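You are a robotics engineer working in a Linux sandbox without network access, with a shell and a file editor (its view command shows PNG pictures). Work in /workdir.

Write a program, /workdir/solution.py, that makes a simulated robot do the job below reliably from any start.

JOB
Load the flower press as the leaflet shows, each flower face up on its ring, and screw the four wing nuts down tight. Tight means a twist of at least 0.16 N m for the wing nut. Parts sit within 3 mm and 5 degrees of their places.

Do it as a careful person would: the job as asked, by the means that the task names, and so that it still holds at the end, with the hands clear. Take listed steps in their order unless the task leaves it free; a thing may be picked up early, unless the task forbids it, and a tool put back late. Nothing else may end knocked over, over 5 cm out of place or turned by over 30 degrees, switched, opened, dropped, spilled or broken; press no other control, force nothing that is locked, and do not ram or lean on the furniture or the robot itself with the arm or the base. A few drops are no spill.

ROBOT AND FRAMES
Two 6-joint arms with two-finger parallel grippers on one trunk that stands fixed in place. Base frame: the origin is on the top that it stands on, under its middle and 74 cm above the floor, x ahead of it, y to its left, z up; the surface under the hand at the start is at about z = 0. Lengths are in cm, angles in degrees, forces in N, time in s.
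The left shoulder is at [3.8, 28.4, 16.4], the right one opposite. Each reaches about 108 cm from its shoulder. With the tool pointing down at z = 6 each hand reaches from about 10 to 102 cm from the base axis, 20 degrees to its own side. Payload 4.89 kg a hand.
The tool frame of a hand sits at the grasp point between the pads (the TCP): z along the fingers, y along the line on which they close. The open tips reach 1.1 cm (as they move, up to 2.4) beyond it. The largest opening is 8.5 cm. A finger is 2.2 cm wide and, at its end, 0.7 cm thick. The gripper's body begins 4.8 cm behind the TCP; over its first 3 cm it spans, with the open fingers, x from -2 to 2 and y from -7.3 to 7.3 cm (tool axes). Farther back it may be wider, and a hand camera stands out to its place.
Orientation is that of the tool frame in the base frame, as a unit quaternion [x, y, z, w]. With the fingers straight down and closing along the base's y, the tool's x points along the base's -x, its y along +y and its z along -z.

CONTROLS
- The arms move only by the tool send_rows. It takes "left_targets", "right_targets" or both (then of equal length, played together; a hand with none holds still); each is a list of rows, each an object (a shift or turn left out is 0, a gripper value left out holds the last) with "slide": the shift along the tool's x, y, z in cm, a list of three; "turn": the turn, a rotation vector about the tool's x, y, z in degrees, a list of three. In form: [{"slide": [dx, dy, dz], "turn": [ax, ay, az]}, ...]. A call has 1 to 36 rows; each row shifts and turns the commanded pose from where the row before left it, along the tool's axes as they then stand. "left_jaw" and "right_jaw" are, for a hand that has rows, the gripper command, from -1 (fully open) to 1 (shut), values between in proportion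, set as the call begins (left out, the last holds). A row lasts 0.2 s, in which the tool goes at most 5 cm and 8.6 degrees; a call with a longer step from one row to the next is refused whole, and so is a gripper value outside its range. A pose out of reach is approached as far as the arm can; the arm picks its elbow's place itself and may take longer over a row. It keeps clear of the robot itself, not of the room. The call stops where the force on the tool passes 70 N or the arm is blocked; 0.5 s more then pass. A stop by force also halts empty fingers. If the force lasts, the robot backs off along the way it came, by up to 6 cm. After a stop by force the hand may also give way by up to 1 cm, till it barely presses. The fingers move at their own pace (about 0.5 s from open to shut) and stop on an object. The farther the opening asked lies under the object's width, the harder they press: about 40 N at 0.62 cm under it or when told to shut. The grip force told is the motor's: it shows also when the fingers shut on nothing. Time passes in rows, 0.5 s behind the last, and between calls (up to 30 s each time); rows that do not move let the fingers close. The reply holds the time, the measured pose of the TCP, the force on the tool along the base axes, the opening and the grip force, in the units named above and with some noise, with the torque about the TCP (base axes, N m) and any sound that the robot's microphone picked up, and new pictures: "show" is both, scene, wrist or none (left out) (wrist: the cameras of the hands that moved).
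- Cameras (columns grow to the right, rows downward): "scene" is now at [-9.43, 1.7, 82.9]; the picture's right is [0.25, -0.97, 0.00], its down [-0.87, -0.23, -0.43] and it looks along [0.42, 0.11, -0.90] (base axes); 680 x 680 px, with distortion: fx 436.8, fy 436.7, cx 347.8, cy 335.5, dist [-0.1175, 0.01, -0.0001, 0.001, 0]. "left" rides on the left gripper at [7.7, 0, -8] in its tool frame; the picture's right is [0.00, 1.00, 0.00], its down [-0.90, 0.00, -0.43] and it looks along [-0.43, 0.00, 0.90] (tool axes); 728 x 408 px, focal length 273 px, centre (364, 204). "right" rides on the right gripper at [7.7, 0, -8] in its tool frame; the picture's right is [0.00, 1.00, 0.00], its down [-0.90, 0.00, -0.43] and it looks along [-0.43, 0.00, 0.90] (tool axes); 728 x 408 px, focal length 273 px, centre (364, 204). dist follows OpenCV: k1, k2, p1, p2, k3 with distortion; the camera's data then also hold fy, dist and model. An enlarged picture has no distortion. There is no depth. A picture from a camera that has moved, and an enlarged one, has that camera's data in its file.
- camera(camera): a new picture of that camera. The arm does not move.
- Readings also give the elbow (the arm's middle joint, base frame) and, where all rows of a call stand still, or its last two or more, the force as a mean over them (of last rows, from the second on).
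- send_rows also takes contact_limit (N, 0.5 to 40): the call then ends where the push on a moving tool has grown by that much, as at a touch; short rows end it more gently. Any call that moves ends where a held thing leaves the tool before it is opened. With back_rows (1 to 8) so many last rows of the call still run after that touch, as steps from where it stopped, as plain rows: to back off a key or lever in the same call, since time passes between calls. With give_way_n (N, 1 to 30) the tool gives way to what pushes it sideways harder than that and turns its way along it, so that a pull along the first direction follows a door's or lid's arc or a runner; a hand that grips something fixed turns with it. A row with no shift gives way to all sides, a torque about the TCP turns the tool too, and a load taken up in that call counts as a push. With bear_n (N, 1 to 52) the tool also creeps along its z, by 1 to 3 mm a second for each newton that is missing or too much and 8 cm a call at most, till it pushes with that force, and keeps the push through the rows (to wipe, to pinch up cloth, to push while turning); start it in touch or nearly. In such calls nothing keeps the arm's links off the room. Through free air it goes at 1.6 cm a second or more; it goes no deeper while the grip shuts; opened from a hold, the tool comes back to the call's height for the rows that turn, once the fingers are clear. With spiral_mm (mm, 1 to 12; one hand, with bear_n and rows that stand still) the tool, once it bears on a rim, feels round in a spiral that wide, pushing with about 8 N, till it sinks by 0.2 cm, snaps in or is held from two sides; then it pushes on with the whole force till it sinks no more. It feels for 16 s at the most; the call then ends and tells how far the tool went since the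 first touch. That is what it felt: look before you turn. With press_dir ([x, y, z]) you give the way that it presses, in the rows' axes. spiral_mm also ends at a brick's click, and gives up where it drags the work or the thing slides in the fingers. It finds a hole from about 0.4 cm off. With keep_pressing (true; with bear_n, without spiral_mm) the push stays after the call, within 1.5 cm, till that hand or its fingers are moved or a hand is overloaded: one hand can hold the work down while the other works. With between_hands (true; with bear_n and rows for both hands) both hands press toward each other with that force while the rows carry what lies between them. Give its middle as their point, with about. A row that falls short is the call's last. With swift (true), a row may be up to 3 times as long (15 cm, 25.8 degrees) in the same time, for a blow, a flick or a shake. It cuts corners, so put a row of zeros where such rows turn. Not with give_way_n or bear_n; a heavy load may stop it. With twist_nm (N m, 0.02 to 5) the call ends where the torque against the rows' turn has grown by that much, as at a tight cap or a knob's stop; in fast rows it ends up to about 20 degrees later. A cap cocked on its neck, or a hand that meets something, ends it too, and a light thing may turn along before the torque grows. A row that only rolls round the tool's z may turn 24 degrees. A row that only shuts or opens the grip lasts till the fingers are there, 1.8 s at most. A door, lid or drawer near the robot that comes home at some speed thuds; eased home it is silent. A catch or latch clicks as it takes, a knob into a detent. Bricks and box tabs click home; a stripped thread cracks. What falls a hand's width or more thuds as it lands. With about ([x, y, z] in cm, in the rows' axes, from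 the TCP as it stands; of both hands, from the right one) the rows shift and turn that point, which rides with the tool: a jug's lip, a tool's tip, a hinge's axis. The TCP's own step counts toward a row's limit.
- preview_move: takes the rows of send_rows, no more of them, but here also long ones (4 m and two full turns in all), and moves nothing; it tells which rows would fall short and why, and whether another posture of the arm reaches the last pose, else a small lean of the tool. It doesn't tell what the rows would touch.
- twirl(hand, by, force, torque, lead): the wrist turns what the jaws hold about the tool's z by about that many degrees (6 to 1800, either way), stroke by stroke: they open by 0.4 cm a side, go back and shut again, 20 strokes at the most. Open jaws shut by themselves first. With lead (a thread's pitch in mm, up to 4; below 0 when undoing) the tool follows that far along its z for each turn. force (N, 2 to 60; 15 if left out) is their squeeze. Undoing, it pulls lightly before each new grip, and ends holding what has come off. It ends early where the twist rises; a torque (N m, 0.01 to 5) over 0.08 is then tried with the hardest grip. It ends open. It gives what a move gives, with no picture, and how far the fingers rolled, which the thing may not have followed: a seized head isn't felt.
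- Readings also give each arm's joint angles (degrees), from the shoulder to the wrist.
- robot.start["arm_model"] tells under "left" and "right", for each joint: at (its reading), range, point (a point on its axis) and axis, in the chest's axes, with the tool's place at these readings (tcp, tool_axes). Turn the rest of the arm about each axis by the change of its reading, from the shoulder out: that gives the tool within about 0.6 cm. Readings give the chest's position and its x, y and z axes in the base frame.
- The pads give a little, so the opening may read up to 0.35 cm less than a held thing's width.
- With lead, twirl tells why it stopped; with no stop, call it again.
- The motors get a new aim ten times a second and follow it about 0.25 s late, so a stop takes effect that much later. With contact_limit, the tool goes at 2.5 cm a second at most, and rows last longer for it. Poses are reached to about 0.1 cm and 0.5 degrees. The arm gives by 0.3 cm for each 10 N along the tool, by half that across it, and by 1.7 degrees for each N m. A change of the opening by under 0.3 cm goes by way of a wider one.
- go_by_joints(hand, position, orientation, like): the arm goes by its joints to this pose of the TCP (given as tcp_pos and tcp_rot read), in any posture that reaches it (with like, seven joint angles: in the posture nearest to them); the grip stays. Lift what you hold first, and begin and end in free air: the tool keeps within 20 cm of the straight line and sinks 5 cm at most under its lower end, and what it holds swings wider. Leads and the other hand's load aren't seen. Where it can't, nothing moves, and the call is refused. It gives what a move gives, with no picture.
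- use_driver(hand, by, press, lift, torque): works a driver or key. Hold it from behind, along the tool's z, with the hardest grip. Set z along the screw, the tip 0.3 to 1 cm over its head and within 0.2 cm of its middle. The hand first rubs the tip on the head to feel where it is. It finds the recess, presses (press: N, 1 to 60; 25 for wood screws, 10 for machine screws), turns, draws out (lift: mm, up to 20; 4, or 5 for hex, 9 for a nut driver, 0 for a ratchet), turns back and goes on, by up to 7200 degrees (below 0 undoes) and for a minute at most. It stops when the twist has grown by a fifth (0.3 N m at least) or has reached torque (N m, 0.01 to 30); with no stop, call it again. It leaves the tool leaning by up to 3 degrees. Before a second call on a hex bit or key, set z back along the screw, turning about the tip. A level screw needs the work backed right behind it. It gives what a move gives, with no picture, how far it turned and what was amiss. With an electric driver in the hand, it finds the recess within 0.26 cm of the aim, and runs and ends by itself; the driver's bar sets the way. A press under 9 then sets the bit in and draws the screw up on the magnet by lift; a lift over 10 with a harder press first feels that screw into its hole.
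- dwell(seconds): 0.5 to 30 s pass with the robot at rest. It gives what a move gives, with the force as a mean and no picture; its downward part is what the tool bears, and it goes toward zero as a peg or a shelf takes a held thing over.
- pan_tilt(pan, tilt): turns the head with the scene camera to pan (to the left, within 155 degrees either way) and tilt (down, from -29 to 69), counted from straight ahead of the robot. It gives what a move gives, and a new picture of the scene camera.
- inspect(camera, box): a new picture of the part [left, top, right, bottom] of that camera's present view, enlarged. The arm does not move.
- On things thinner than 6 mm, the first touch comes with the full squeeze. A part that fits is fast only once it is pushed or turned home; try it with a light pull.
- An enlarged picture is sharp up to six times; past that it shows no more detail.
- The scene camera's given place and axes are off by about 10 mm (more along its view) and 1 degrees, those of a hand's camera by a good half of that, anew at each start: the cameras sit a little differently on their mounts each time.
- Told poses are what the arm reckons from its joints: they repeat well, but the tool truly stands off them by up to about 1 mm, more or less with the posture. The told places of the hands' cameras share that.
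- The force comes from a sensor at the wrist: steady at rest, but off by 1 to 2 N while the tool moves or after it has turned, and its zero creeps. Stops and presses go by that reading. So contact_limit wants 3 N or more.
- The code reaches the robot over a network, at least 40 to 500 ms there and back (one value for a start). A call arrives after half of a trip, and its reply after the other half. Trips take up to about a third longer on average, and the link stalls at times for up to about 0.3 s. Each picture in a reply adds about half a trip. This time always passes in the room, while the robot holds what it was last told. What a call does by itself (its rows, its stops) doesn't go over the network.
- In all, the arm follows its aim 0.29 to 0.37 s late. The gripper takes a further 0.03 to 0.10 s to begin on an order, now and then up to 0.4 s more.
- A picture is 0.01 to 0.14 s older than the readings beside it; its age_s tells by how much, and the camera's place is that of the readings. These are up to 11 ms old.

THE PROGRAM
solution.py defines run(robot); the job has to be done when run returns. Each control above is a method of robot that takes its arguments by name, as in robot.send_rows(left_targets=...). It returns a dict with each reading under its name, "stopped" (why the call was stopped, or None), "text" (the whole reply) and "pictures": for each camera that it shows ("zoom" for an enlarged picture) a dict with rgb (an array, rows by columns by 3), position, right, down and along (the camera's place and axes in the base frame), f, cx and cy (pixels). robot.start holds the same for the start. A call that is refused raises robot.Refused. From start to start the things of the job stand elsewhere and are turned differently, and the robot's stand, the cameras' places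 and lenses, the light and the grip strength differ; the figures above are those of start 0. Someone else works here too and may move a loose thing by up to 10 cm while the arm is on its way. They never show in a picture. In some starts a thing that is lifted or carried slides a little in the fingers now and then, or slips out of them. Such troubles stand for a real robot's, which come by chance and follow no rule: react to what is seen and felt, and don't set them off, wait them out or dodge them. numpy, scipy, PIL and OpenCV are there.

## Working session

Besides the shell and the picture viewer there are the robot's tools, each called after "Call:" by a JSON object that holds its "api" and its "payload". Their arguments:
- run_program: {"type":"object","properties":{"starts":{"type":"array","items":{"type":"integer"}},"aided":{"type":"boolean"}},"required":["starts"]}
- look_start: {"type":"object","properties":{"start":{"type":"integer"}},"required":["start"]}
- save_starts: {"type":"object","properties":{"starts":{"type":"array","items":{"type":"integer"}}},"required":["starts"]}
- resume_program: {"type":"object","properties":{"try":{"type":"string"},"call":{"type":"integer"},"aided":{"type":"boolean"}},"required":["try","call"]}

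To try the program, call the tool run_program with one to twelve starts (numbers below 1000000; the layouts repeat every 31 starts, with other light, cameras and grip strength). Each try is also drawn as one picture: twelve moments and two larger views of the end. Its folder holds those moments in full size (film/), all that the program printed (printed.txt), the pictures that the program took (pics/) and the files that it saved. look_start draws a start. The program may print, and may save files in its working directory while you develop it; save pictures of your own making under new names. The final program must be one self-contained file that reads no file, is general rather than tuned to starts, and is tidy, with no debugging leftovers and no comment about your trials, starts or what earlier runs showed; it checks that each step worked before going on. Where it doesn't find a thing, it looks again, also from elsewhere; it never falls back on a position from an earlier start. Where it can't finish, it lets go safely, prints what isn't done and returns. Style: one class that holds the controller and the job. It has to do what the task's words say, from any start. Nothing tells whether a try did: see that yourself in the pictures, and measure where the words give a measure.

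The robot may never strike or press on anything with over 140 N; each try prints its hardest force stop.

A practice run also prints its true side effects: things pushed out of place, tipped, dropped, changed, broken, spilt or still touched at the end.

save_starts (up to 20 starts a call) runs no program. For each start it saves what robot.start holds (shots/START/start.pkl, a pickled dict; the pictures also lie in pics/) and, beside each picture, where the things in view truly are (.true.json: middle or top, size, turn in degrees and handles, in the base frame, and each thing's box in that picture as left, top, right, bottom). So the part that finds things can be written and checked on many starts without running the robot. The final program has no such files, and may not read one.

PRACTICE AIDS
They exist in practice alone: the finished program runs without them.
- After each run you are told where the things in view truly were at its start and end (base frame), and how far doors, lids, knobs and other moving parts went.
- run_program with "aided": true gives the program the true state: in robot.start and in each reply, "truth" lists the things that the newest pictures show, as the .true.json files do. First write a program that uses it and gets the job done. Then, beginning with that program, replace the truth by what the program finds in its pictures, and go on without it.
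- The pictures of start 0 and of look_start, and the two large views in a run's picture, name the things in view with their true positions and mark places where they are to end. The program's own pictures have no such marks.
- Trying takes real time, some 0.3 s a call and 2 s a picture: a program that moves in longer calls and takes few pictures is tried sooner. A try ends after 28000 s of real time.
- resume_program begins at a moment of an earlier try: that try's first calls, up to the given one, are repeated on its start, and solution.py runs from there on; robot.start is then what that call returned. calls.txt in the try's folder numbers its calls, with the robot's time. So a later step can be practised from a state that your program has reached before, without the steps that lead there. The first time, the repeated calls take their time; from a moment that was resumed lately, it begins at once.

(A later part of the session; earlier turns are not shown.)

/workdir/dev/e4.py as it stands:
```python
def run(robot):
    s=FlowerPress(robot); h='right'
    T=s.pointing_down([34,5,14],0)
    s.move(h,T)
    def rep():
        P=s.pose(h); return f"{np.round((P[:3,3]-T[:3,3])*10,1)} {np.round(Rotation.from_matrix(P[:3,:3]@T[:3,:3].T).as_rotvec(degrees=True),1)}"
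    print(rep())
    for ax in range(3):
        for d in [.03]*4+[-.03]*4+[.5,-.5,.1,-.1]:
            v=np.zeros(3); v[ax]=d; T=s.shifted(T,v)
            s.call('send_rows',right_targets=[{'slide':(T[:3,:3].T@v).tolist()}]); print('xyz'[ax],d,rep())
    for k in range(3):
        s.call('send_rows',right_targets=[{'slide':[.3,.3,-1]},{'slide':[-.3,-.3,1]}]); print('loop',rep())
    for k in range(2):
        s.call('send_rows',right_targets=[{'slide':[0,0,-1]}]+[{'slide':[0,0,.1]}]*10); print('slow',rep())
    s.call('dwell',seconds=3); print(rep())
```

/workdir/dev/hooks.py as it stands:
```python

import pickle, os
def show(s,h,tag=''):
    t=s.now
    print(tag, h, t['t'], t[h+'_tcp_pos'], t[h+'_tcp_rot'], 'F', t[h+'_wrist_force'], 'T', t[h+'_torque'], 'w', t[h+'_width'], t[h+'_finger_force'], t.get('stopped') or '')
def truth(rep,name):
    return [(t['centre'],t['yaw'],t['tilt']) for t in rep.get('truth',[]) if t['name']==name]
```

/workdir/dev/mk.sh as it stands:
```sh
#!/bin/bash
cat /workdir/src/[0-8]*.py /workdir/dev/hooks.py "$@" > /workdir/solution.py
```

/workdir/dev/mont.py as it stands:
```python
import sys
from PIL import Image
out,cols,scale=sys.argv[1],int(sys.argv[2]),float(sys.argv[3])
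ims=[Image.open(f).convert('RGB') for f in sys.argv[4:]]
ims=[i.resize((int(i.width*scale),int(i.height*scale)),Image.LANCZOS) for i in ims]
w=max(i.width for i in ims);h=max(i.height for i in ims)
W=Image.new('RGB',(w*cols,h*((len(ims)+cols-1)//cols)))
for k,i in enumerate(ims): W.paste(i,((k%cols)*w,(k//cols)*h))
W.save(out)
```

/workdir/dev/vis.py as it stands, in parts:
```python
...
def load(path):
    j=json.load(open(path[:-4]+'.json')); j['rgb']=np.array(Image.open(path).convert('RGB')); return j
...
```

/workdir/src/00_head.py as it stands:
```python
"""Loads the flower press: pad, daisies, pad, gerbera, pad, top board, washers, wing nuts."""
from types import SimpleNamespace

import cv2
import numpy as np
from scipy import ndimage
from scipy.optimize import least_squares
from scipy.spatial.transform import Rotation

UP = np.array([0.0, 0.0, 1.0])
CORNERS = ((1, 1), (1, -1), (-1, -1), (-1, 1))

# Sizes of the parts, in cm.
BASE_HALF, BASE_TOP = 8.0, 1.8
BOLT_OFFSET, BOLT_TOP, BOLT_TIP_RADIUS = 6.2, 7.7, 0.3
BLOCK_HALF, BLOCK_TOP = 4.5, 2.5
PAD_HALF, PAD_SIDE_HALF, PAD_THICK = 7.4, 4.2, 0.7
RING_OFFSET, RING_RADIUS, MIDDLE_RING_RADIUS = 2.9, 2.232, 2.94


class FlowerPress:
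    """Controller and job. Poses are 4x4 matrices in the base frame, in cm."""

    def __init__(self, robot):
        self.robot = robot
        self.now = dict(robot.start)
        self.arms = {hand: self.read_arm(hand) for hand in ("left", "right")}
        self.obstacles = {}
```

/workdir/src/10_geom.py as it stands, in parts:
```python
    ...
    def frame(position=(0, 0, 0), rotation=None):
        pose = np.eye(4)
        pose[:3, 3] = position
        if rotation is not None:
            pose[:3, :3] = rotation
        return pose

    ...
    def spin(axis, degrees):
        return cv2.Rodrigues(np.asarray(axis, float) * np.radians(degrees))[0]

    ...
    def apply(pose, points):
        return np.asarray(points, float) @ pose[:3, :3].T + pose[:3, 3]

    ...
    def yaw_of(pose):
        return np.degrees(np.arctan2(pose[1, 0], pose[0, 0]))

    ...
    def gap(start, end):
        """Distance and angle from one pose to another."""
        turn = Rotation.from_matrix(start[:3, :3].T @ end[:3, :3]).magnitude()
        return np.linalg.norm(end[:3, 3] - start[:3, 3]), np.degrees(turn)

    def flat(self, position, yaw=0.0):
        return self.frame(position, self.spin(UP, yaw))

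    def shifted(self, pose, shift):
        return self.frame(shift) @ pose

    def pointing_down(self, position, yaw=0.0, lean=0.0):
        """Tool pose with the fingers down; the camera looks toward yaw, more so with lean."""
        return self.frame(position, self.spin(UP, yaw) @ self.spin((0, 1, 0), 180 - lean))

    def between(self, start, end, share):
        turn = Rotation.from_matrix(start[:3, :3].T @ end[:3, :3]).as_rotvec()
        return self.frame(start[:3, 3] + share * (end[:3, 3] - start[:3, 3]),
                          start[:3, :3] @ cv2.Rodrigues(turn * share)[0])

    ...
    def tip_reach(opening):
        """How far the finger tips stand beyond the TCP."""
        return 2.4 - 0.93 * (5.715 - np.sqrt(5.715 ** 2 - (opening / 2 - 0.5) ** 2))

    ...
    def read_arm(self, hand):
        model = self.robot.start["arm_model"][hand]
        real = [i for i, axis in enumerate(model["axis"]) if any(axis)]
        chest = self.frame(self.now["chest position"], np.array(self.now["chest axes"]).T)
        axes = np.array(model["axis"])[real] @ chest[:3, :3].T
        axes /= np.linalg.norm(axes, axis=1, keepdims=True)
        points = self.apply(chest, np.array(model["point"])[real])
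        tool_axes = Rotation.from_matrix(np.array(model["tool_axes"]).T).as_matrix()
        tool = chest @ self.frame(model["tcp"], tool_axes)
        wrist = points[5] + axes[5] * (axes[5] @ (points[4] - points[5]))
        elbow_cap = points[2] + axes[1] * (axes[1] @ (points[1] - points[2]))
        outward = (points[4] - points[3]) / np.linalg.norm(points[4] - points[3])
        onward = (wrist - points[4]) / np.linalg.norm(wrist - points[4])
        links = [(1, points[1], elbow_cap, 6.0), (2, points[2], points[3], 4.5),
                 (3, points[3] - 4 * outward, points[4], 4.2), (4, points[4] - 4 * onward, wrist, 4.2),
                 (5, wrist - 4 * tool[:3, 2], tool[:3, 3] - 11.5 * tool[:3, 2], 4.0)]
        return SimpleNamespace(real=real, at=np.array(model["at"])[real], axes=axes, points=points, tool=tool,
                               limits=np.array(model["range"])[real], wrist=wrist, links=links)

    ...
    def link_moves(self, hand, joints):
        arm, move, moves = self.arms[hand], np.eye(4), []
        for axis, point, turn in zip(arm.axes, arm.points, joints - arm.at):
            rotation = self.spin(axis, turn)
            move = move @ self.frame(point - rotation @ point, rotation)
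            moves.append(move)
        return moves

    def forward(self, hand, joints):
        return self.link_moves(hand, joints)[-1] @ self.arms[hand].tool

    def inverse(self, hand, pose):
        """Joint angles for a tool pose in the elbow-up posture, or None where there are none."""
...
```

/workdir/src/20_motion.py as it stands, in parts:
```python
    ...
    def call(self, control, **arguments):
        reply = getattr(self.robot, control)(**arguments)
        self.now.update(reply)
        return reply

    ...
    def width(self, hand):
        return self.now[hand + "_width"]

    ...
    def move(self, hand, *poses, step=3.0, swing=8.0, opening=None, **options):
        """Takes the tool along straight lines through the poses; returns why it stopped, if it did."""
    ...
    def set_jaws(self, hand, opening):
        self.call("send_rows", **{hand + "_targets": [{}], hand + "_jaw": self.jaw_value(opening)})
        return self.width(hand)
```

Call:
{"api": "run_program", "payload": {"starts": [1]}}

```text
start 1: the program ran to its end; ended at 56 s after 43 calls; force stops 0; side effects: none; picture: runs/006_start1/film.png
truly, at the start (base frame, cm): blotter pad middle [21.0, 21.7, 2.9], turned -108.0 degrees; blotter pad middle [27.1, 46.5, 2.9], turned -72.0 degrees; blotter pad middle [49.8, 29.8, 2.9], turned -77.0 degrees; daisy head middle [45.7, 9.1, 2.3], turned -86.0 degrees; daisy head middle [46.2, 2.0, 2.3], turned -86.0 degrees; daisy head middle [46.6, -5.2, 2.3], turned -86.0 degrees; daisy head middle [47.1, -12.4, 2.3], turned -86.0 degrees; gerbera head middle [47.5, -20.4, 2.3], turned -86.0 degrees; press top board middle [17.8, -13.2, 4.6], turned -108.0 degrees; washer middle [32.1, -34.3, 1.9], turned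 -100.0 degrees; washer middle [37.0, -35.2, 1.9], turned -100.0 degrees; washer middle [41.9, -36.0, 1.9], turned -100.0 degrees; washer middle [46.8, -36.8, 1.9], turned -100.0 degrees; wing nut middle [34.1, -16.5, 1.0], turned -32.0 degrees; leaflet middle [62.2, -2.2, 13.3], turned -89.0 degrees; peg board middle [46.6, -5.6, 1.0], turned -86.0 degrees
truly, at the end (base frame, cm): blotter pad middle [21.0, 21.7, 2.9], turned -108.0 degrees; blotter pad middle [27.1, 46.5, 2.9], turned -72.0 degrees; blotter pad middle [49.8, 29.8, 2.9], turned -77.0 degrees; daisy head middle [45.7, 9.1, 2.3], turned -86.0 degrees; daisy head middle [46.2, 2.0, 2.3], turned -86.0 degrees; daisy head middle [46.6, -5.2, 2.3], turned -86.0 degrees; daisy head middle [47.1, -12.4, 2.3], turned -86.0 degrees; gerbera head middle [47.5, -20.4, 2.3], turned -86.0 degrees; press top board middle [17.8, -13.2, 4.6], turned -108.0 degrees; washer middle [32.1, -34.3, 1.9], turned -100.0 degrees; washer middle [37.0, -35.2, 1.9], turned -100.0 degrees; washer middle [41.9, -36.0, 1.9], turned -100.0 degrees; washer middle [46.8, -36.8, 1.9], turned -100.0 degrees; wing nut middle [11.9, -30.8, 1.0], turned 92.0 degrees; wing nut middle [15.2, -37.8, 1.0], turned 96.0 degrees; wing nut middle [34.1, -16.5, 1.0], turned -32.0 degrees
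[-0.6  0.   0.9] [-0.1  0.  -0. ]
x 0.03 [-0.6 -0.4  1.1] [0.1 0.  0. ]
x 0.03 [ 0.1 -0.3  0.9] [0.1 0.  0. ]
x 0.03 [-0.2 -0.3  1. ] [0.1 0.  0. ]
x 0.03 [-0.5 -0.3  1. ] [0.1 0.  0. ]
x -0.03 [-0.2 -0.3  1. ] [0.1 0.  0. ]
x -0.03 [ 0.1 -0.3  1. ] [0.1 0.  0. ]
x -0.03 [ 0.4 -0.3  1. ] [0.1 0.  0. ]
x -0.03 [-0.3 -0.5  1.3] [0.1 0.  0. ]
x 0.5 [-0.1 -0.4  1. ] [0.1 0.  0. ]
x -0.5 [-0.4 -0.3  1. ] [ 0.1 -0.1  0. ]
x 0.1 [-0.6 -0.2  0.8] [0.1 0.  0. ]
x -0.1 [-0.5 -0.4  1.1] [0.1 0.  0. ]
y 0.03 [-0.5 -0.7  1.1] [0.1 0.  0. ]
y 0.03 [-0.5 -1.   1.1] [0.1 0.  0. ]
y 0.03 [-0.7 -0.   0.9] [0.1 0.  0. ]
y 0.03 [-0.7 -0.3  1. ] [0.1 0.  0. ]
y -0.03 [-0.7 -0.   1. ] [0.1 0.  0. ]
y -0.03 [-0.7  0.3  1. ] [0.1 0.  0. ]
y -0.03 [-0.3 -0.4  0.9] [0.1 0.  0. ]
y -0.03 [-0.4 -0.1  0.8] [0.1 0.  0. ]
y 0.5 [ 0.2 -0.6  0.8] [0.1 0.  0. ]
y -0.5 [-0.4  0.1  0.8] [0.1 0.  0. ]
y 0.1 [-0.4 -0.9  0.8] [0.1 0.  0. ]
y -0.1 [-0.4  0.1  0.8] [0.1 0.  0. ]
z 0.03 [-0.4  0.1  0.5] [0.1 0.  0. ]
z 0.03 [-0.1  0.   1.1] [0.1 0.  0. ]
z 0.03 [-0.1  0.   0.8] [0.1 0.  0. ]
z 0.03 [-0.1  0.   0.5] [0.1 0.  0. ]
z -0.03 [-0.1  0.   0.8] [0.1 0.  0. ]
z -0.03 [-0.1  0.   1.1] [0.1 0.  0. ]
z -0.03 [-0.1  0.   1.4] [0.1 0.  0. ]
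z -0.03 [-0.3  0.1  0.5] [0.1 0.  0. ]
z 0.5 [-0.5  0.   1.1] [0.1 0.  0. ]
z -0.5 [-0.3  0.1  0.6] [0.1 0.  0. ]
z 0.1 [-0.3  0.   0.7] [0.1 0.  0. ]
z -0.1 [-0.3  0.   1.6] [0.1 0.  0. ]
loop [-0.1 -0.2  0.7] [0.1 0.  0. ]
loop [ 0.3 -0.6  1. ] [0.1 0.  0. ]
loop [-0.1 -0.2  0.6] [0.1 0.  0. ]
slow [-0.1 -0.2  1. ] [0.1 0.  0. ]
slow [-0.2 -0.2  0.9] [0.1 0.  0. ]
[-0.2 -0.2  1. ] [0.1 0.  0. ]
```

```bash
cd /workdir
cat > src/15_clear.py <<'EOF'
    # ----------------------------------------------------------- clearance

    def add_obstacle(self, name, pose, half_x, half_y, top):
        """Notes a box that stands on the table under pose."""
        middle = self.flat((pose[0, 3], pose[1, 3], top / 2), self.yaw_of(pose))
        self.obstacles[name] = (np.linalg.inv(middle), np.array([half_x, half_y, top / 2]))

    def spheres(self, hand, joints, opening):
        """Rows of x, y, z, radius that cover the upper arm, the rest of the arm, and the hand with its load."""
        arm, moves, parts = self.arms[hand], self.link_moves(hand, joints), []
        for link, start, end, radius in arm.links:
            points = np.linspace(start, end, int(np.linalg.norm(end - start) / 3) + 2)
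            parts.append(np.c_[self.apply(moves[link], points), np.full(len(points), radius)])
        half = opening / 2
        tool = [(0, 0, -7.5, 2.8), (7.7, 0, -8.5, 2.4), (5, 0, -10.5, 2.0)]
        for side in (-1, 1):
            tool += [(0, side * (4.5 + opening / 10), -6.5, 2.0), (0, side * (half + 1.2), -3.0, 1.5),
                     (0, side * (half + 0.3), self.tip_reach(opening) - 1.2, 1.1)]
        tool = np.vstack([tool, self.load[hand]])
        tool[:, :3] = self.apply(moves[-1] @ arm.tool, tool[:, :3])
        return parts[0], np.vstack(parts[1:]), tool

    @staticmethod
    def sphere_gap(first, second):
        distance = np.linalg.norm(first[:, None, :3] - second[None, :, :3], axis=2)
        return (distance - first[:, None, 3] - second[None, :, 3]).min()

    def clearance(self, hand, poses, opening=None, ignore=()):
        """Least gap between the arm and all else over a run of poses; -inf if it can't follow them."""
        opening = self.width(hand) if opening is None else opening
        other = OTHER[hand]
        others = np.vstack(self.spheres(other, self.joints(other), self.width(other)))
        posts = np.array([(*foot[:2], z, radius) for foot, radius, top in (
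            (self.arms[hand].points[0], 7.0, 18), (self.arms[other].points[0], 7.0, 18), ((0, 0), 5.0, 80))
            for z in range(2, top, 4)])
        least, last = np.inf, None
        for pose in poses:
            joints = self.inverse(hand, pose)
            if joints is None or (last is not None and np.abs(joints - last).max() > 45):
                return -np.inf
            last = joints
            upper, arm, tool = self.spheres(hand, joints, opening)
            moving = np.vstack([arm, tool])
            far_end = np.vstack([arm[-12:], tool])
            least = min(least, self.sphere_gap(np.vstack([upper, moving]), others) - 1.5,
                        self.sphere_gap(far_end, np.vstack([posts, upper])) - 1.0,
                        self.sphere_gap(np.vstack([upper, arm]), posts[posts[:, 3] < 6]) - 1.0)
            if "table" not in ignore:
                least = min(least, (moving[:, 2] - moving[:, 3]).min())
            for name, (into, half) in self.obstacles.items():
                if name not in ignore:
                    out = np.abs(self.apply(into, moving[:, :3])) - half
                    distance = np.linalg.norm(np.maximum(out, 0), axis=1) + np.minimum(out.max(axis=1), 0)
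                    least = min(least, (distance - moving[:, 3]).min())
        return least

    def line(self, *poses):
        """Poses at short steps along straight lines through the given ones."""
        steps = [poses[0]]
        for start, end in zip(poses, poses[1:]):
            distance, angle = self.gap(start, end)
            count = int(max(distance / 3, angle / 7)) + 1
            steps += [self.between(start, end, (i + 1) / count) for i in range(count)]
        return steps

    def sweep(self, hand, start, end):
        """Poses on the way that turns all joints evenly from one pose to another."""
        first, last = self.inverse(hand, start), self.inverse(hand, end)
        if first is None or last is None:
            return [start, end]
        count = int(max(np.abs(last - first).max() / 6, self.gap(start, end)[0] / 3.5)) + 1
        errors = [np.linalg.inv(self.forward(hand, joints)) @ pose for joints, pose in ((first, start), (last, end))]
        return [self.forward(hand, first + share * (last - first)) @ self.between(*errors, share)
                for share in np.linspace(0, 1, count + 1)]

    def route(self, hand, start, goal, opening=None):
        """A clear run of poses from start to goal, or None."""
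        ends = min(self.clearance(hand, [pose], opening) for pose in (start, goal))
        needed, best = min(1.5, ends - 0.2), (0.2 if ends > 0.4 else ends - 0.25, None)
        if not np.isfinite(ends):
            return None
        for height in (0, 14, 20, 28, 38):
            first, last = (self.shifted(pose, UP * max(0, height - pose[2, 3])) for pose in (start, goal))
            for middle in (self.line(first, last), self.sweep(hand, first, last)):
                poses = self.line(start, first)[:-1] + middle + self.line(last, goal)[1:]
                room = self.clearance(hand, poses, opening)
                if room >= needed:
                    return poses
                if room > best[0]:
                    best = (room, poses)
        return best[1]

EOF
cat >> src/20_motion.py <<'EOF'
    def slide(self, hand, shift, step=1.0, **options):
        """Shifts the commanded pose along the base axes and leaves its orientation alone."""
        count = int(np.clip(np.ceil(np.linalg.norm(shift) / step), 1, 36))
        row = {"slide": (self.pose(hand)[:3, :3].T @ np.asarray(shift, float) / count).tolist()}
        return self.call("send_rows", **{hand + "_targets": [row] * count}, **options)["stopped"]

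    def settle(self, hand, position, within=0.04, tries=5):
        """Nudges the TCP until it stands at position; the joints stick a little."""
        for _ in range(tries):
            error = np.asarray(position) - self.pose(hand)[:3, 3]
            if np.linalg.norm(error * (1, 1, 0.5)) <= within:
                return
            self.slide(hand, 0.8 * error)

    def travel(self, hand, goal, opening=None):
        """Goes to a pose in free air by a clear route."""
        widest = max(self.width(hand), opening or 0)
        poses = self.route(hand, self.pose(hand), goal, widest)
        if poses is None:
            raise RuntimeError(f"the {hand} hand has no clear way to {goal[:3, 3].round()}")
        kept = [pose for last, pose in zip(poses, poses[1:]) if max(self.gap(last, pose)) > 0.01] or [goal]
        stopped = self.move(hand, *kept, step=4.5, swing=8.4, opening=opening)
        distance, angle = self.gap(self.pose(hand), goal)
        if stopped or distance > 1.0 or angle > 3:
            raise RuntimeError(f"the {hand} hand did not get to {goal[:3, 3].round()}: {stopped or 'fell short'}")

EOF
sed -i 's/^CORNERS = /OTHER = {"left": "right", "right": "left"}\nCORNERS = /; s/        self.obstacles = {}/        self.obstacles = {}\n        self.load = {hand: np.zeros((0, 4)) for hand in self.arms}/' src/00_head.py
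cat > src/50_pads.py <<'EOF'
    # ---------------------------------------------------------------- pads

    def pinch_pose(self, side, flip, lift, tilt, depth, opening, pivot):
        """Tool pose whose lower finger carries the edge of a pad.

        side is the pad's frame when it lies flat: origin under its middle, x away from the hand. The
        pad is raised by the angle lift about a line pivot beyond its middle, the fingers slope by
        tilt and reach depth past the edge. flip picks the side of the hand that the camera is on.
        """
        edge = np.array([pivot, 0, 0]) + self.spin((0, 1, 0), lift) @ (-PAD_HALF - pivot, 0, 0)
        along, _, across = self.spin((0, 1, 0), tilt).T
        position = edge + across * opening / 2 - along * (self.tip_reach(opening) - depth)
        return side @ self.frame(position, np.array([np.cross(flip * across, along), flip * across, along]).T)

EOF
cat > dev/e5.py <<'EOF'
def run(robot):
    s=FlowerPress(robot); h='left'
    press=s.flat([30.68,12.9,0],0)
    s.add_obstacle('base',press,8,8,1.8)
    for c in CORNERS: s.add_obstacle(c,press@s.frame([6.2*c[0],6.2*c[1],0]),.4,.4,7.7)
    pads=truth(robot.start,'blotter pad')
    for i,p in enumerate(pads): s.add_obstacle(i,s.flat(p[0],p[1]),7.4,7.4,3.2)
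    s.add_obstacle('leaf',s.flat([64,8,0]),9,21,20); s.add_obstacle('pot',s.flat([61,59,0]),8,8,15)
    s.travel('right',s.pointing_down([30.7,2,24],90))
    for n,i in enumerate([0,1,2]):
        p=pads[i]; opts=[]
        dest=press@s.flat([0,0,1.8+.7*n],-90)
        for k in range(4):
            for flip in (1,-1):
                side=s.flat([p[0][0],p[0][1],2.5],p[1]+90*k)
                ins=s.pinch_pose(side,flip,-1.5,40,1.5,3.5,4.5)
                out=s.shifted(ins,-side[:3,0]*2.5)
                seq=[s.shifted(out,UP*8),out,ins,s.pinch_pose(side,flip,20,20,1.5,.7,4.5)]
                seq.append(s.shifted(seq[-1],UP*8))
                c1=s.clearance(h,s.line(*seq),3.5,ignore=(i,))
                low=s.pinch_pose(dest,flip,20,20,1.5,.7,7.4)
                c2=s.clearance(h,s.line(s.shifted(low,UP*8),low,s.pinch_pose(dest,flip,0,55,0,2.5,7.4)),2.5,ignore=('base',i,'table'))
                c3=s.clearance(h,s.line(*seq),3.5,ignore=(i,'table'))
                print(i,k,flip,round(s.yaw_of(side)),round(c1,2),round(c3,2),round(c2,2))
                if c1>-.3: opts.append((min(c3,c2),k,flip,side,seq,low))
        _,k,flip,side,seq,low=max(opts,key=lambda o:o[0])
        s.travel(h,seq[0],3.5); s.move(h,seq[1]); s.move(h,seq[2],step=.8); show(s,h,'in')
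        s.call('camera',camera=h)
        s.move(h,*[s.pinch_pose(side,flip,a,t,1.5,3.5,4.5) for a,t in ((2,37),(6,32),(10,26))],s.pinch_pose(side,flip,20,20,1.5,.7,4.5),step=.7,swing=3); show(s,h,'raised')
        s.call('camera',camera=h)
        s.set_jaws(h,0); show(s,h,'closed')
        s.move(h,seq[-1],step=1.5); r=s.call('camera',camera=h); show(s,h,'up'); print(truth(r,'blotter pad'))
        s.add_obstacle(i,s.flat(p[0],p[1]),4.5,4.5,2.5)
        s.travel(h,s.shifted(low,UP*8)); r=s.call('camera',camera='right'); show(s,h,'hover'); print(truth(r,'blotter pad'))
        s.move(h,s.shifted(low,UP*.3),step=1); show(s,h,'low'); r=s.call('camera',camera='right'); print(truth(r,'blotter pad'))
        s.move(h,low,step=.2); show(s,h,'low')
        s.set_jaws(h,2.2); r=s.call('camera',camera='right'); print(truth(r,'blotter pad'))
        s.move(h,*[s.pinch_pose(dest,flip,a,t,d,2.2,7.4) for a,t,d in ((15,24,1.5),(12,32,1.5),(9,42,1.5),(7,50,1.3),(4,54,.6),(2,55,.1))],step=.5,swing=3); show(s,h,'down')
        r=s.call('camera',camera='right'); print(truth(r,'blotter pad'))
        s.move(h,s.pinch_pose(dest,flip,2,55,-1,2.2,7.4),step=.2); s.slide(h,[0,3,6],step=2)
        r=s.call('camera',camera='right'); print('END',truth(r,'blotter pad'))
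EOF
dev/mk.sh dev/e5.py
```

```text
(no output)
```

Call:
{"api": "run_program", "payload": {"starts": [0], "aided": true}}

```text
start 0: the program crashed; ended at 3 s after 1 calls; force stops 0; side effects: none; picture: runs/007_start0/film.png
truly, at the start (base frame, cm): blotter pad middle [25.0, 32.4, 2.9], turned -75.0 degrees; blotter pad middle [25.8, 52.3, 2.9], turned -108.0 degrees; blotter pad middle [48.2, 42.5, 2.9], turned -101.0 degrees; daisy head middle [46.7, 19.1, 2.3], turned -91.0 degrees; daisy head middle [46.5, 11.9, 2.3], turned -91.0 degrees; daisy head middle [46.4, 4.7, 2.3], turned -91.0 degrees; daisy head middle [46.2, -2.5, 2.3], turned -91.0 degrees; gerbera head middle [46.1, -10.5, 2.3], turned -91.0 degrees; press top board middle [24.1, -7.6, 4.6], turned -68.0 degrees; washer middle [25.0, -22.2, 1.9], turned -90.0 degrees; washer middle [30.0, -22.2, 1.9], turned -90.0 degrees; washer middle [35.0, -22.2, 1.9], turned -90.0 degrees; washer middle [40.0, -22.2, 1.9], turned -90.0 degrees; wing nut middle [43.5, -34.9, 1.0], turned 174.0 degrees; wing nut middle [53.5, -26.6, 1.0], turned -13.0 degrees; wing nut middle [10.9, -22.8, 1.0], turned 160.0 degrees
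truly, at the end (base frame, cm): blotter pad middle [25.0, 32.4, 2.9], turned -75.0 degrees; blotter pad middle [25.8, 52.3, 2.9], turned -108.0 degrees; blotter pad middle [48.2, 42.5, 2.9], turned -101.0 degrees; daisy head middle [46.7, 19.1, 2.3], turned -91.0 degrees; daisy head middle [46.5, 11.9, 2.3], turned -91.0 degrees; daisy head middle [46.4, 4.7, 2.3], turned -91.0 degrees; daisy head middle [46.2, -2.5, 2.3], turned -91.0 degrees; gerbera head middle [46.1, -10.5, 2.3], turned -91.0 degrees; press top board middle [24.1, -7.6, 4.6], turned -68.0 degrees; washer middle [25.0, -22.2, 1.9], turned -90.0 degrees; washer middle [30.0, -22.2, 1.9], turned -90.0 degrees; washer middle [35.0, -22.2, 1.9], turned -90.0 degrees; washer middle [40.0, -22.2, 1.9], turned -90.0 degrees; wing nut middle [43.5, -34.9, 1.0], turned 174.0 degrees; wing nut middle [53.5, -26.6, 1.0], turned -13.0 degrees; wing nut middle [10.9, -22.8, 1.0], turned 160.0 degrees
0 0 1 -75 -inf -inf 1.87
0 0 -1 -75 -inf -inf 0.06
0 1 1 15 -inf -inf 1.87
0 1 -1 15 -inf -inf 0.06
0 2 1 105 -5.49 -5.49 1.87
0 2 -1 105 -5.48 -5.48 0.06
0 3 1 -165 -0.71 -0.71 1.87
0 3 -1 -165 -0.71 -0.71 0.06
Traceback (most recent call last):
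  File "solution.py", line 370, in run
    _,k,flip,side,seq,low=max(opts,key=lambda o:o[0])
                          ~~~^^^^^^^^^^^^^^^^^^^^^^^^
ValueError: max() iterable argument is empty
```

```bash
cd /workdir; cat > dev/off.py <<'EOF'
import glob,json,pickle,numpy as np
src=''.join(open(f).read() for f in sorted(glob.glob('/workdir/src/[0-8]*.py')))
exec(compile(src,'sol','exec'))
class Fake:
    class Refused(Exception): pass
    def __init__(s,n): s.start=pickle.load(open(f'/workdir/shots/{n}/start.pkl','rb'))
def things(n):
    T={}
    for c in ['scene','left','right']:
        for t in json.load(open(f'/workdir/shots/{n}/pics/000_{c}.true.json'))['things']: T[(t['name'],tuple(t['centre']))]=t
    return list(T.values())
EOF
cat > dev/o1.py <<'EOF'
exec(open('/workdir/dev/off.py').read())
for n in range(16):
    s=FlowerPress(Fake(n)); T=things(n); h='left'
    j=s.inverse('right',s.pointing_down([35,-60,35])); s.now['right_joint angles']=np.insert(j,2,0)
    pads=[t for t in T if t['name']=='blotter pad']
    d=np.array([t['centre'] for t in T if t['name']=='daisy head']); y0=d[:,1].mean()+2
    press=s.flat([32,y0,0]); 
    for c in CORNERS: s.add_obstacle(c,press@s.frame([6.2*c[0],6.2*c[1],0]),.4,.4,7.7)
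    s.obstacles['leaf']=(np.linalg.inv(s.frame([62.2,y0-3,13.3],s.spin((0,1,0),36))),np.array([.3,21,16.4])); s.add_obstacle('pot',s.flat([61,y0+47,0]),7,7,13)
    for i,p in enumerate(pads): s.add_obstacle(i,s.flat(p['centre'],p['yaw']),7.,7.,3.2)
    out=[]
    for i,p in enumerate(pads):
        o=[]
        for k in range(4):
            side=s.flat([*p['centre'][:2],2.5],p['yaw']+90*k); best=[]
            for flip in (1,-1):
                ins=s.pinch_pose(side,flip,-1.5,45,1.5,3.5,4.5)
                ou=s.shifted(ins,-side[:3,0]*2.2)
                seq=[s.shifted(ou,UP*5),ou,ins,s.pinch_pose(side,flip,25,25,1.5,.7,4.5)]
                seq.append(s.shifted(seq[-1],UP*5))
                best.append(s.clearance(h,s.line(*seq),3.5,ignore=(i,'table')))
            if max(best)>-3: o.append(f"{s.yaw_of(side):.0f}:{best[0]:.1f}/{best[1]:.1f}")
        out.append(f"({p['centre'][0]:.0f},{p['centre'][1]:.0f}) "+' '.join(o))
    print(n,' | '.join(out))
EOF
python3 dev/o1.py
```

```text
0 (25,32) 105:0.6/0.6 -165:-0.1/-0.1 | (26,52) -108:11.9/13.4 162:-0.1/-0.1 | (48,42) -101:-5.4/-1.6 79:5.8/-inf 169:1.4/0.3
1 (21,22) -108:-1.0/-4.0 72:-1.0/-1.0 162:3.7/6.5 | (27,46) -72:2.6/2.6 108:3.3/3.3 -162:0.8/0.8 | (50,30) -77:-2.8/3.5 13:-1.6/-1.6 103:-0.1/-2.5 -167:2.3/-2.7
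2 (24,31) -123:1.7/1.7 57:-2.9/-2.9 147:1.5/1.5 | (30,56) -102:11.4/17.5 168:-0.8/-0.8 | (49,36) -99:-2.4/-1.7 81:3.1/1.5 171:-2.2/-1.7
3 (20,20) 73:-1.7/-1.7 163:1.0/1.0 | (24,46) 123:4.1/4.1 -147:4.2/4.2 | (47,33) -107:-3.2/-2.0 73:2.7/2.7
4 (21,30) 72:0.9/0.9 162:2.5/3.8 | (24,51) -127:9.0/11.6 143:1.5/1.5 | (48,40) 73:4.3/-inf 163:-2.3/-2.0
5 (15,22) 168:-0.1/5.0 | (26,46) -118:10.6/10.6 152:4.1/4.1 | (53,29) -83:-2.5/-1.2 7:-1.5/-1.5 97:-1.5/-2.4 -173:0.5/4.2
6 (17,21) 82:-0.2/-0.2 172:1.0/4.0 | (22,46) -96:3.4/3.4 174:2.1/2.1 | (44,34) -63:4.6/4.5 117:1.7/-0.6 -153:-0.8/-1.8
7 (27,30) -96:-0.1/-0.1 84:-0.9/-0.9 174:-0.1/2.3 | (25,53) -90:10.3/10.3 180:2.1/2.1 | (52,40) -58:0.4/6.3 32:-0.8/-0.8 -148:1.7/-0.6
8 (20,26) 102:-0.6/-0.6 -168:0.1/3.9 | (26,56) -89:13.5/13.5 -179:0.7/0.7 | (52,39) -57:1.0/5.4 33:-0.6/-0.6 -147:1.4/-0.5
9 (23,28) 97:0.2/0.2 -173:0.0/0.0 | (22,51) -73:3.2/3.2 107:-0.1/-0.1 -163:3.1/3.1 | (44,37) -58:4.4/4.4 122:0.3/-1.7 -148:0.4/-0.5
10 (24,25) 89:-0.3/-0.3 179:0.8/0.8 | (28,44) -105:9.0/9.0 75:-0.7/-0.7 165:2.1/2.1 | (50,29) -89:-2.9/0.5 91:1.7/-1.1 -179:-2.4/3.6
11 (24,-2) 121:1.1/-0.1 -149:0.1/0.1 | (16,20) 78:-2.9/-2.9 168:4.6/5.3 | (47,9) -61:3.1/3.1 29:0.1/0.1 119:-1.4/-2.7 -151:0.8/-1.2
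12 (19,18) 21:0.2/0.2 111:1.3/1.3 -159:3.4/5.6 | (30,43) -88:6.2/6.2 92:4.4/4.7 -178:-0.6/-0.6 | (48,30) -82:-2.3/3.8 98:2.0/-1.3 -172:-1.1/3.1
13 (16,20) 12:4.6/1.4 102:3.4/0.8 -168:2.2/2.9 | (38,51) -90:5.8/11.9 90:3.3/-inf | (51,33) -83:-1.3/1.5 97:0.3/-2.7 -173:-1.6/2.8
14 (18,26) 103:1.1/1.1 -167:1.4/4.6 | (21,51) -81:4.8/4.8 -171:2.7/2.7 | (52,38) -74:-1.5/2.5 106:-2.3/-2.5 -164:0.5/3.5
15 (26,32) -97:0.0/0.0 83:-0.9/-0.9 173:2.6/2.6 | (20,54) -87:9.4/9.4 -177:3.0/3.1 | (49,40) 68:3.9/-inf
```

```bash
cd /workdir; python3 - <<'EOF'
t=open('dev/e5.py').read()
t=t.replace("s.add_obstacle('leaf',s.flat([64,8,0]),9,21,20)","s.obstacles['leaf']=(np.linalg.inv(s.frame([62.2,8,13.3],s.spin((0,1,0),36))),np.array([.3,21,16.4]))")
t=t.replace("[0,1,2]","[1,2,0]").replace("-1.5,40,1.5","-1.5,45,1.5").replace("20,20,1.5","24,24,1.5").replace("((2,37),(6,32),(10,26))","((2,42),(7,37),(12,31))").replace("((15,24,1.5),(12,32,1.5)","((18,27,1.5),(13,35,1.5)")
t=t.replace("                print(i,k,flip,round(s.yaw_of(side)),round(c1,2),round(c3,2),round(c2,2))\n","")
t=t.replace("        s.travel(h,seq[0],3.5)","        print(_,k,flip)\n        s.travel(h,seq[0],3.5)")
t+='''
    h='right'
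    s.travel(h,s.pointing_down([40,-50,14],0))
    for tilt,w in ((5,.7),(15,.7),(25,.7),(15,3.5),(30,3.5)):
        side=s.flat([55,-52,0],0); P=s.pinch_pose(side,1,0,tilt,1.5,w,0); P[2,3]=9
        s.travel(h,P,w); s.slide(h,[0,0,-8.5],step=.25,contact_limit=4); print(tilt,w,s.now['right_tcp_pos'],'model gap',s.clearance(h,[s.pose(h)]))
        s.slide(h,[0,0,6])
'''
open('dev/e5.py','w').write(t)
EOF
dev/mk.sh dev/e5.py
```

```text
(no output)
```

Call:
{"api": "run_program", "payload": {"starts": [0], "aided": true}}

```text
start 0: the program crashed; ended at 20 s after 11 calls; force stops 0; side effects: none; picture: runs/008_start0/film.png
truly, at the start (base frame, cm): blotter pad middle [25.0, 32.4, 2.9], turned -75.0 degrees; blotter pad middle [25.8, 52.3, 2.9], turned -108.0 degrees; blotter pad middle [48.2, 42.5, 2.9], turned -101.0 degrees; daisy head middle [46.7, 19.1, 2.3], turned -91.0 degrees; daisy head middle [46.5, 11.9, 2.3], turned -91.0 degrees; daisy head middle [46.4, 4.7, 2.3], turned -91.0 degrees; daisy head middle [46.2, -2.5, 2.3], turned -91.0 degrees; gerbera head middle [46.1, -10.5, 2.3], turned -91.0 degrees; press top board middle [24.1, -7.6, 4.6], turned -68.0 degrees; washer middle [25.0, -22.2, 1.9], turned -90.0 degrees; washer middle [30.0, -22.2, 1.9], turned -90.0 degrees; washer middle [35.0, -22.2, 1.9], turned -90.0 degrees; washer middle [40.0, -22.2, 1.9], turned -90.0 degrees; wing nut middle [43.5, -34.9, 1.0], turned 174.0 degrees; wing nut middle [53.5, -26.6, 1.0], turned -13.0 degrees; wing nut middle [10.9, -22.8, 1.0], turned 160.0 degrees
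truly, at the end (base frame, cm): blotter pad middle [24.9, 32.4, 2.9], turned -75.0 degrees; blotter pad middle [22.2, 30.9, 3.6], turned 151.0 degrees; blotter pad middle [48.2, 42.5, 2.9], turned -101.0 degrees; daisy head middle [46.7, 19.1, 2.3], turned -91.0 degrees; daisy head middle [46.5, 11.9, 2.3], turned -91.0 degrees; daisy head middle [46.4, 4.7, 2.3], turned -91.0 degrees; daisy head middle [46.2, -2.5, 2.3], turned -91.0 degrees; gerbera head middle [46.1, -10.5, 2.3], turned -91.0 degrees; press top board middle [24.1, -7.6, 4.6], turned -68.0 degrees; washer middle [25.0, -22.2, 1.9], turned -90.0 degrees; washer middle [30.0, -22.2, 1.9], turned -90.0 degrees; washer middle [35.0, -22.2, 1.9], turned -90.0 degrees; washer middle [40.0, -22.2, 1.9], turned -90.0 degrees; wing nut middle [43.5, -34.9, 1.0], turned 174.0 degrees; wing nut middle [53.5, -26.6, 1.0], turned -13.0 degrees; wing nut middle [10.9, -22.8, 1.0], turned 160.0 degrees
1.4468386082022162 0 1
in left 11.8 [27.9, 58.65, 4.0] [0.914, -0.144, -0.058, 0.376] F [-0.1, 0.1, 0.2] T [-0.03, 0.03, 0.0] w 3.51 0.1 
raised left 14.5 [28.08, 59.1, 7.95] [0.827, -0.133, -0.089, 0.54] F [-0.3, -0.8, 0.4] T [0.06, -0.03, 0.0] w 3.51 0.1 
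closed left 15.8 [28.08, 59.1, 7.94] [0.827, -0.133, -0.089, 0.54] F [-0.5, -0.5, 0.5] T [0.05, -0.04, 0.05] w 0.68 39.2 
up left 17.7 [27.94, 58.95, 16.03] [0.828, -0.129, -0.087, 0.538] F [-0.9, -0.5, -0.4] T [-0.03, -0.02, 0.09] w 0.68 39.5 
[([25.0, 32.4, 2.9], -75.0, 0), ([25.4, 51.1, 12.3], -107.0, 25), ([48.2, 42.5, 2.9], -101.0, 0)]
Traceback (most recent call last):
  File "solution.py", line 378, in run
    s.travel(h,s.shifted(low,UP*8)); r=s.call('camera',camera='right'); show(s,h,'hover'); print(truth(r,'blotter pad'))
    ~~~~~~~~^^^^^^^^^^^^^^^^^^^^^^^
  File "solution.py", line 322, in travel
    raise RuntimeError(f"the {hand} hand did not get to {goal[:3, 3].round()}: {stopped or 'fell short'}")
RuntimeError: the left hand did not get to [31. 20. 17.]: stopped in row 10 (left hand): the held thing left the tool; the commanded pose is now the measured one
```

```bash
cd /workdir; R=runs/008_start0; ls $R/pics $R/film | tr '\n' ' '; python3 dev/mont.py pics/m0.png 2 0.9 $(ls $R/pics/*left.png | tail -3) $R/film/11*
```

```text
runs/008_start0/film: 00_0s.png 01_0s.png 02_9s.png 03_9s.png 04_9s.png 05_15s.png 06_15s.png 07_20s.png 08_20s.png 09_20s.png 10_20s.png 11_20s.png  runs/008_start0/pics: 000_left.json 000_left.png 000_right.json 000_right.png 000_scene.json 000_scene.png 006_left.json 006_left.png 009_left.json 009_left.png 012_left.json 012_left.png 
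```

View /workdir/pics/m0.png

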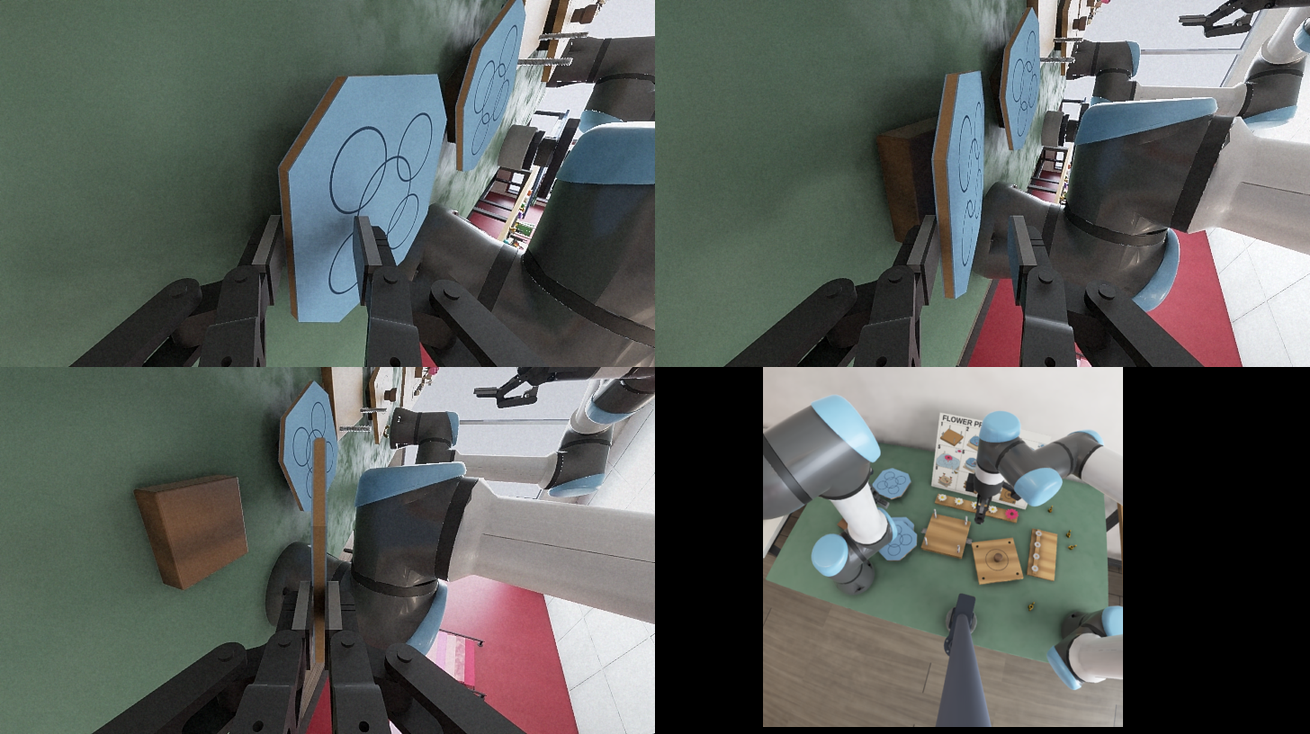

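```bash
cd /workdir; python3 - <<'EOF'
t=open('src/15_clear.py').read()
t=t.replace("return parts[0], np.vstack(parts[1:]), tool","return np.vstack(parts[:2]), np.vstack(parts[2:]), tool")
open('src/15_clear.py','w').write(t)
t=open('src/10_geom.py').read()
t=t.replace("links = [(1, points[1], elbow_cap, 6.0), (2, points[2], points[3], 4.5),\n                 (3,","links = [(0, points[0], points[1] + 0.1 * (points[1] - points[0]), 6.5),\n                 (1, points[1], elbow_cap, 6.0), (2, points[2], points[3], 4.5),\n                 (3,")
open('src/10_geom.py','w').write(t)
t=open('dev/e5.py').read()
t=t.replace("        s.add_obstacle(i,s.flat(p[0],p[1]),4.5,4.5,2.5)","        s.add_obstacle(i,s.flat(p[0],p[1]),4.5,4.5,2.5); s.load[h]=np.array([(x,0,8.3+z,.9) for x in np.linspace(-6.6,6.6,7) for z in np.linspace(-6.6,6.6,7) if abs(x)+abs(z)<11.5])")
t=t.replace("        s.set_jaws(h,2.2);","        s.load[h]=np.zeros((0,4)); s.set_jaws(h,2.2);")
t=t.replace("s.shifted(low,UP*8)); r=","s.shifted(low,UP*7)); r=")
open('dev/e5.py','w').write(t)
EOF
dev/mk.sh dev/e5.py
```

```text
(no output)
```

Call:
{"api": "run_program", "payload": {"starts": [0], "aided": true}}

```text
start 0: the program crashed; ended at 18 s after 10 calls; force stops 0; side effects: press pad1 is still touched; picture: runs/009_start0/film.png
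truly, at the start (base frame, cm): blotter pad middle [25.0, 32.4, 2.9], turned -75.0 degrees; blotter pad middle [25.8, 52.3, 2.9], turned -108.0 degrees; blotter pad middle [48.2, 42.5, 2.9], turned -101.0 degrees; daisy head middle [46.7, 19.1, 2.3], turned -91.0 degrees; daisy head middle [46.5, 11.9, 2.3], turned -91.0 degrees; daisy head middle [46.4, 4.7, 2.3], turned -91.0 degrees; daisy head middle [46.2, -2.5, 2.3], turned -91.0 degrees; gerbera head middle [46.1, -10.5, 2.3], turned -91.0 degrees; press top board middle [24.1, -7.6, 4.6], turned -68.0 degrees; washer middle [25.0, -22.2, 1.9], turned -90.0 degrees; washer middle [30.0, -22.2, 1.9], turned -90.0 degrees; washer middle [35.0, -22.2, 1.9], turned -90.0 degrees; washer middle [40.0, -22.2, 1.9], turned -90.0 degrees; wing nut middle [43.5, -34.9, 1.0], turned 174.0 degrees; wing nut middle [53.5, -26.6, 1.0], turned -13.0 degrees; wing nut middle [10.9, -22.8, 1.0], turned 160.0 degrees
truly, at the end (base frame, cm): blotter pad middle [25.0, 32.4, 2.9], turned -75.0 degrees; blotter pad middle [25.4, 51.2, 12.2], turned -108.0 degrees; blotter pad middle [48.2, 42.5, 2.9], turned -101.0 degrees; daisy head middle [46.7, 19.1, 2.3], turned -91.0 degrees; daisy head middle [46.5, 11.9, 2.3], turned -91.0 degrees; daisy head middle [46.4, 4.7, 2.3], turned -91.0 degrees; daisy head middle [46.2, -2.5, 2.3], turned -91.0 degrees; gerbera head middle [46.1, -10.5, 2.3], turned -91.0 degrees; press top board middle [24.1, -7.6, 4.6], turned -68.0 degrees; washer middle [25.0, -22.2, 1.9], turned -90.0 degrees; washer middle [30.0, -22.2, 1.9], turned -90.0 degrees; washer middle [35.0, -22.2, 1.9], turned -90.0 degrees; washer middle [40.0, -22.2, 1.9], turned -90.0 degrees; wing nut middle [43.5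, -34.9, 1.0], turned 174.0 degrees; wing nut middle [53.5, -26.6, 1.0], turned -13.0 degrees; wing nut middle [10.9, -22.8, 1.0], turned 160.0 degrees
1.4468386082022162 0 1
in left 11.7 [27.89, 58.73, 3.96] [0.913, -0.145, -0.061, 0.377] F [0.3, -0.7, 0.5] T [0.08, 0.05, -0.05] w 3.51 0.2 
raised left 14.4 [28.0, 59.02, 8.07] [0.828, -0.132, -0.082, 0.539] F [0.0, -0.4, 0.0] T [-0.01, 0.01, 0.0] w 3.51 0.2 
closed left 15.7 [27.98, 59.03, 8.06] [0.828, -0.132, -0.082, 0.539] F [-0.7, -0.3, 0.5] T [0.04, -0.04, 0.08] w 0.73 39.8 
up left 17.6 [27.98, 58.97, 16.03] [0.829, -0.13, -0.084, 0.538] F [-0.5, -0.2, -0.6] T [-0.07, -0.02, 0.06] w 0.73 39.8 
[([25.0, 32.4, 2.9], -75.0, 0), ([25.4, 51.2, 12.2], -108.0, 25), ([48.2, 42.5, 2.9], -101.0, 0)]
Traceback (most recent call last):
  File "solution.py", line 379, in run
    s.travel(h,s.shifted(low,UP*7)); r=s.call('camera',camera='right'); show(s,h,'hover'); print(truth(r,'blotter pad'))
    ~~~~~~~~^^^^^^^^^^^^^^^^^^^^^^^
  File "solution.py", line 318, in travel
    raise RuntimeError(f"the {hand} hand has no clear way to {goal[:3, 3].round()}")
RuntimeError: the left hand has no clear way to [31. 20. 16.]
```

```bash
cd /workdir; python3 - <<'EOF'
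t=open('src/15_clear.py').read()
a=t.index("    def route(")
t=t[:a]+'''    def detours(self, hand, start, goal):
        """Runs of poses from start to goal, from the most direct to the highest and widest."""
        foot = self.arms[hand].points[0]
        for wide, height in sorted(product((0, 10, 20), (0, 14, 20, 27, 36)), key=sum):
            first, last = (self.shifted(pose, UP * max(0, height - pose[2, 3])) for pose in (start, goal))
            for way in (self.line, partial(self.sweep, hand)):
                middle = way(first, last)
                if wide:
                    halfway = middle[len(middle) // 2]
                    outward = (halfway[:3, 3] - foot) * (1, 1, 0)
                    halfway = self.shifted(halfway, outward * wide / np.linalg.norm(outward))
                    middle = way(first, halfway) + way(halfway, last)[1:]
                yield self.line(start, first)[:-1] + middle + self.line(last, goal)[1:]

    def route(self, hand, start, goal, opening=None):
        """A clear run of poses from start to goal, or None."""
        ends = self.clearance(hand, [start], opening), self.clearance(hand, [goal], opening)
        if not np.isfinite(ends).all():
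            return None
        ample, least, best = min(1.5, min(ends) - 0.2), min(0.2, min(ends) - 0.3), None
        for poses in self.detours(hand, start, goal):
            room = self.clearance(hand, poses, opening, give_up=least)
            if room >= ample:
                return poses
            if room > least:
                least, best = room, poses
        return best

'''
t=t.replace("opening=None, ignore=()):","opening=None, ignore=(), give_up=-np.inf):")
t=t.replace("""                    least = min(least, (distance - moving[:, 3]).min())
        return least""","""                    least = min(least, (distance - moving[:, 3]).min())
            if least <= give_up:
                break
        return least""")
open('src/15_clear.py','w').write(t)
t=open('src/00_head.py').read()
t=t.replace("from types import","from functools import partial\nfrom itertools import product\nfrom types import")
open('src/00_head.py','w').write(t)
EOF
dev/mk.sh dev/e5.py
```

```text
(no output)
```

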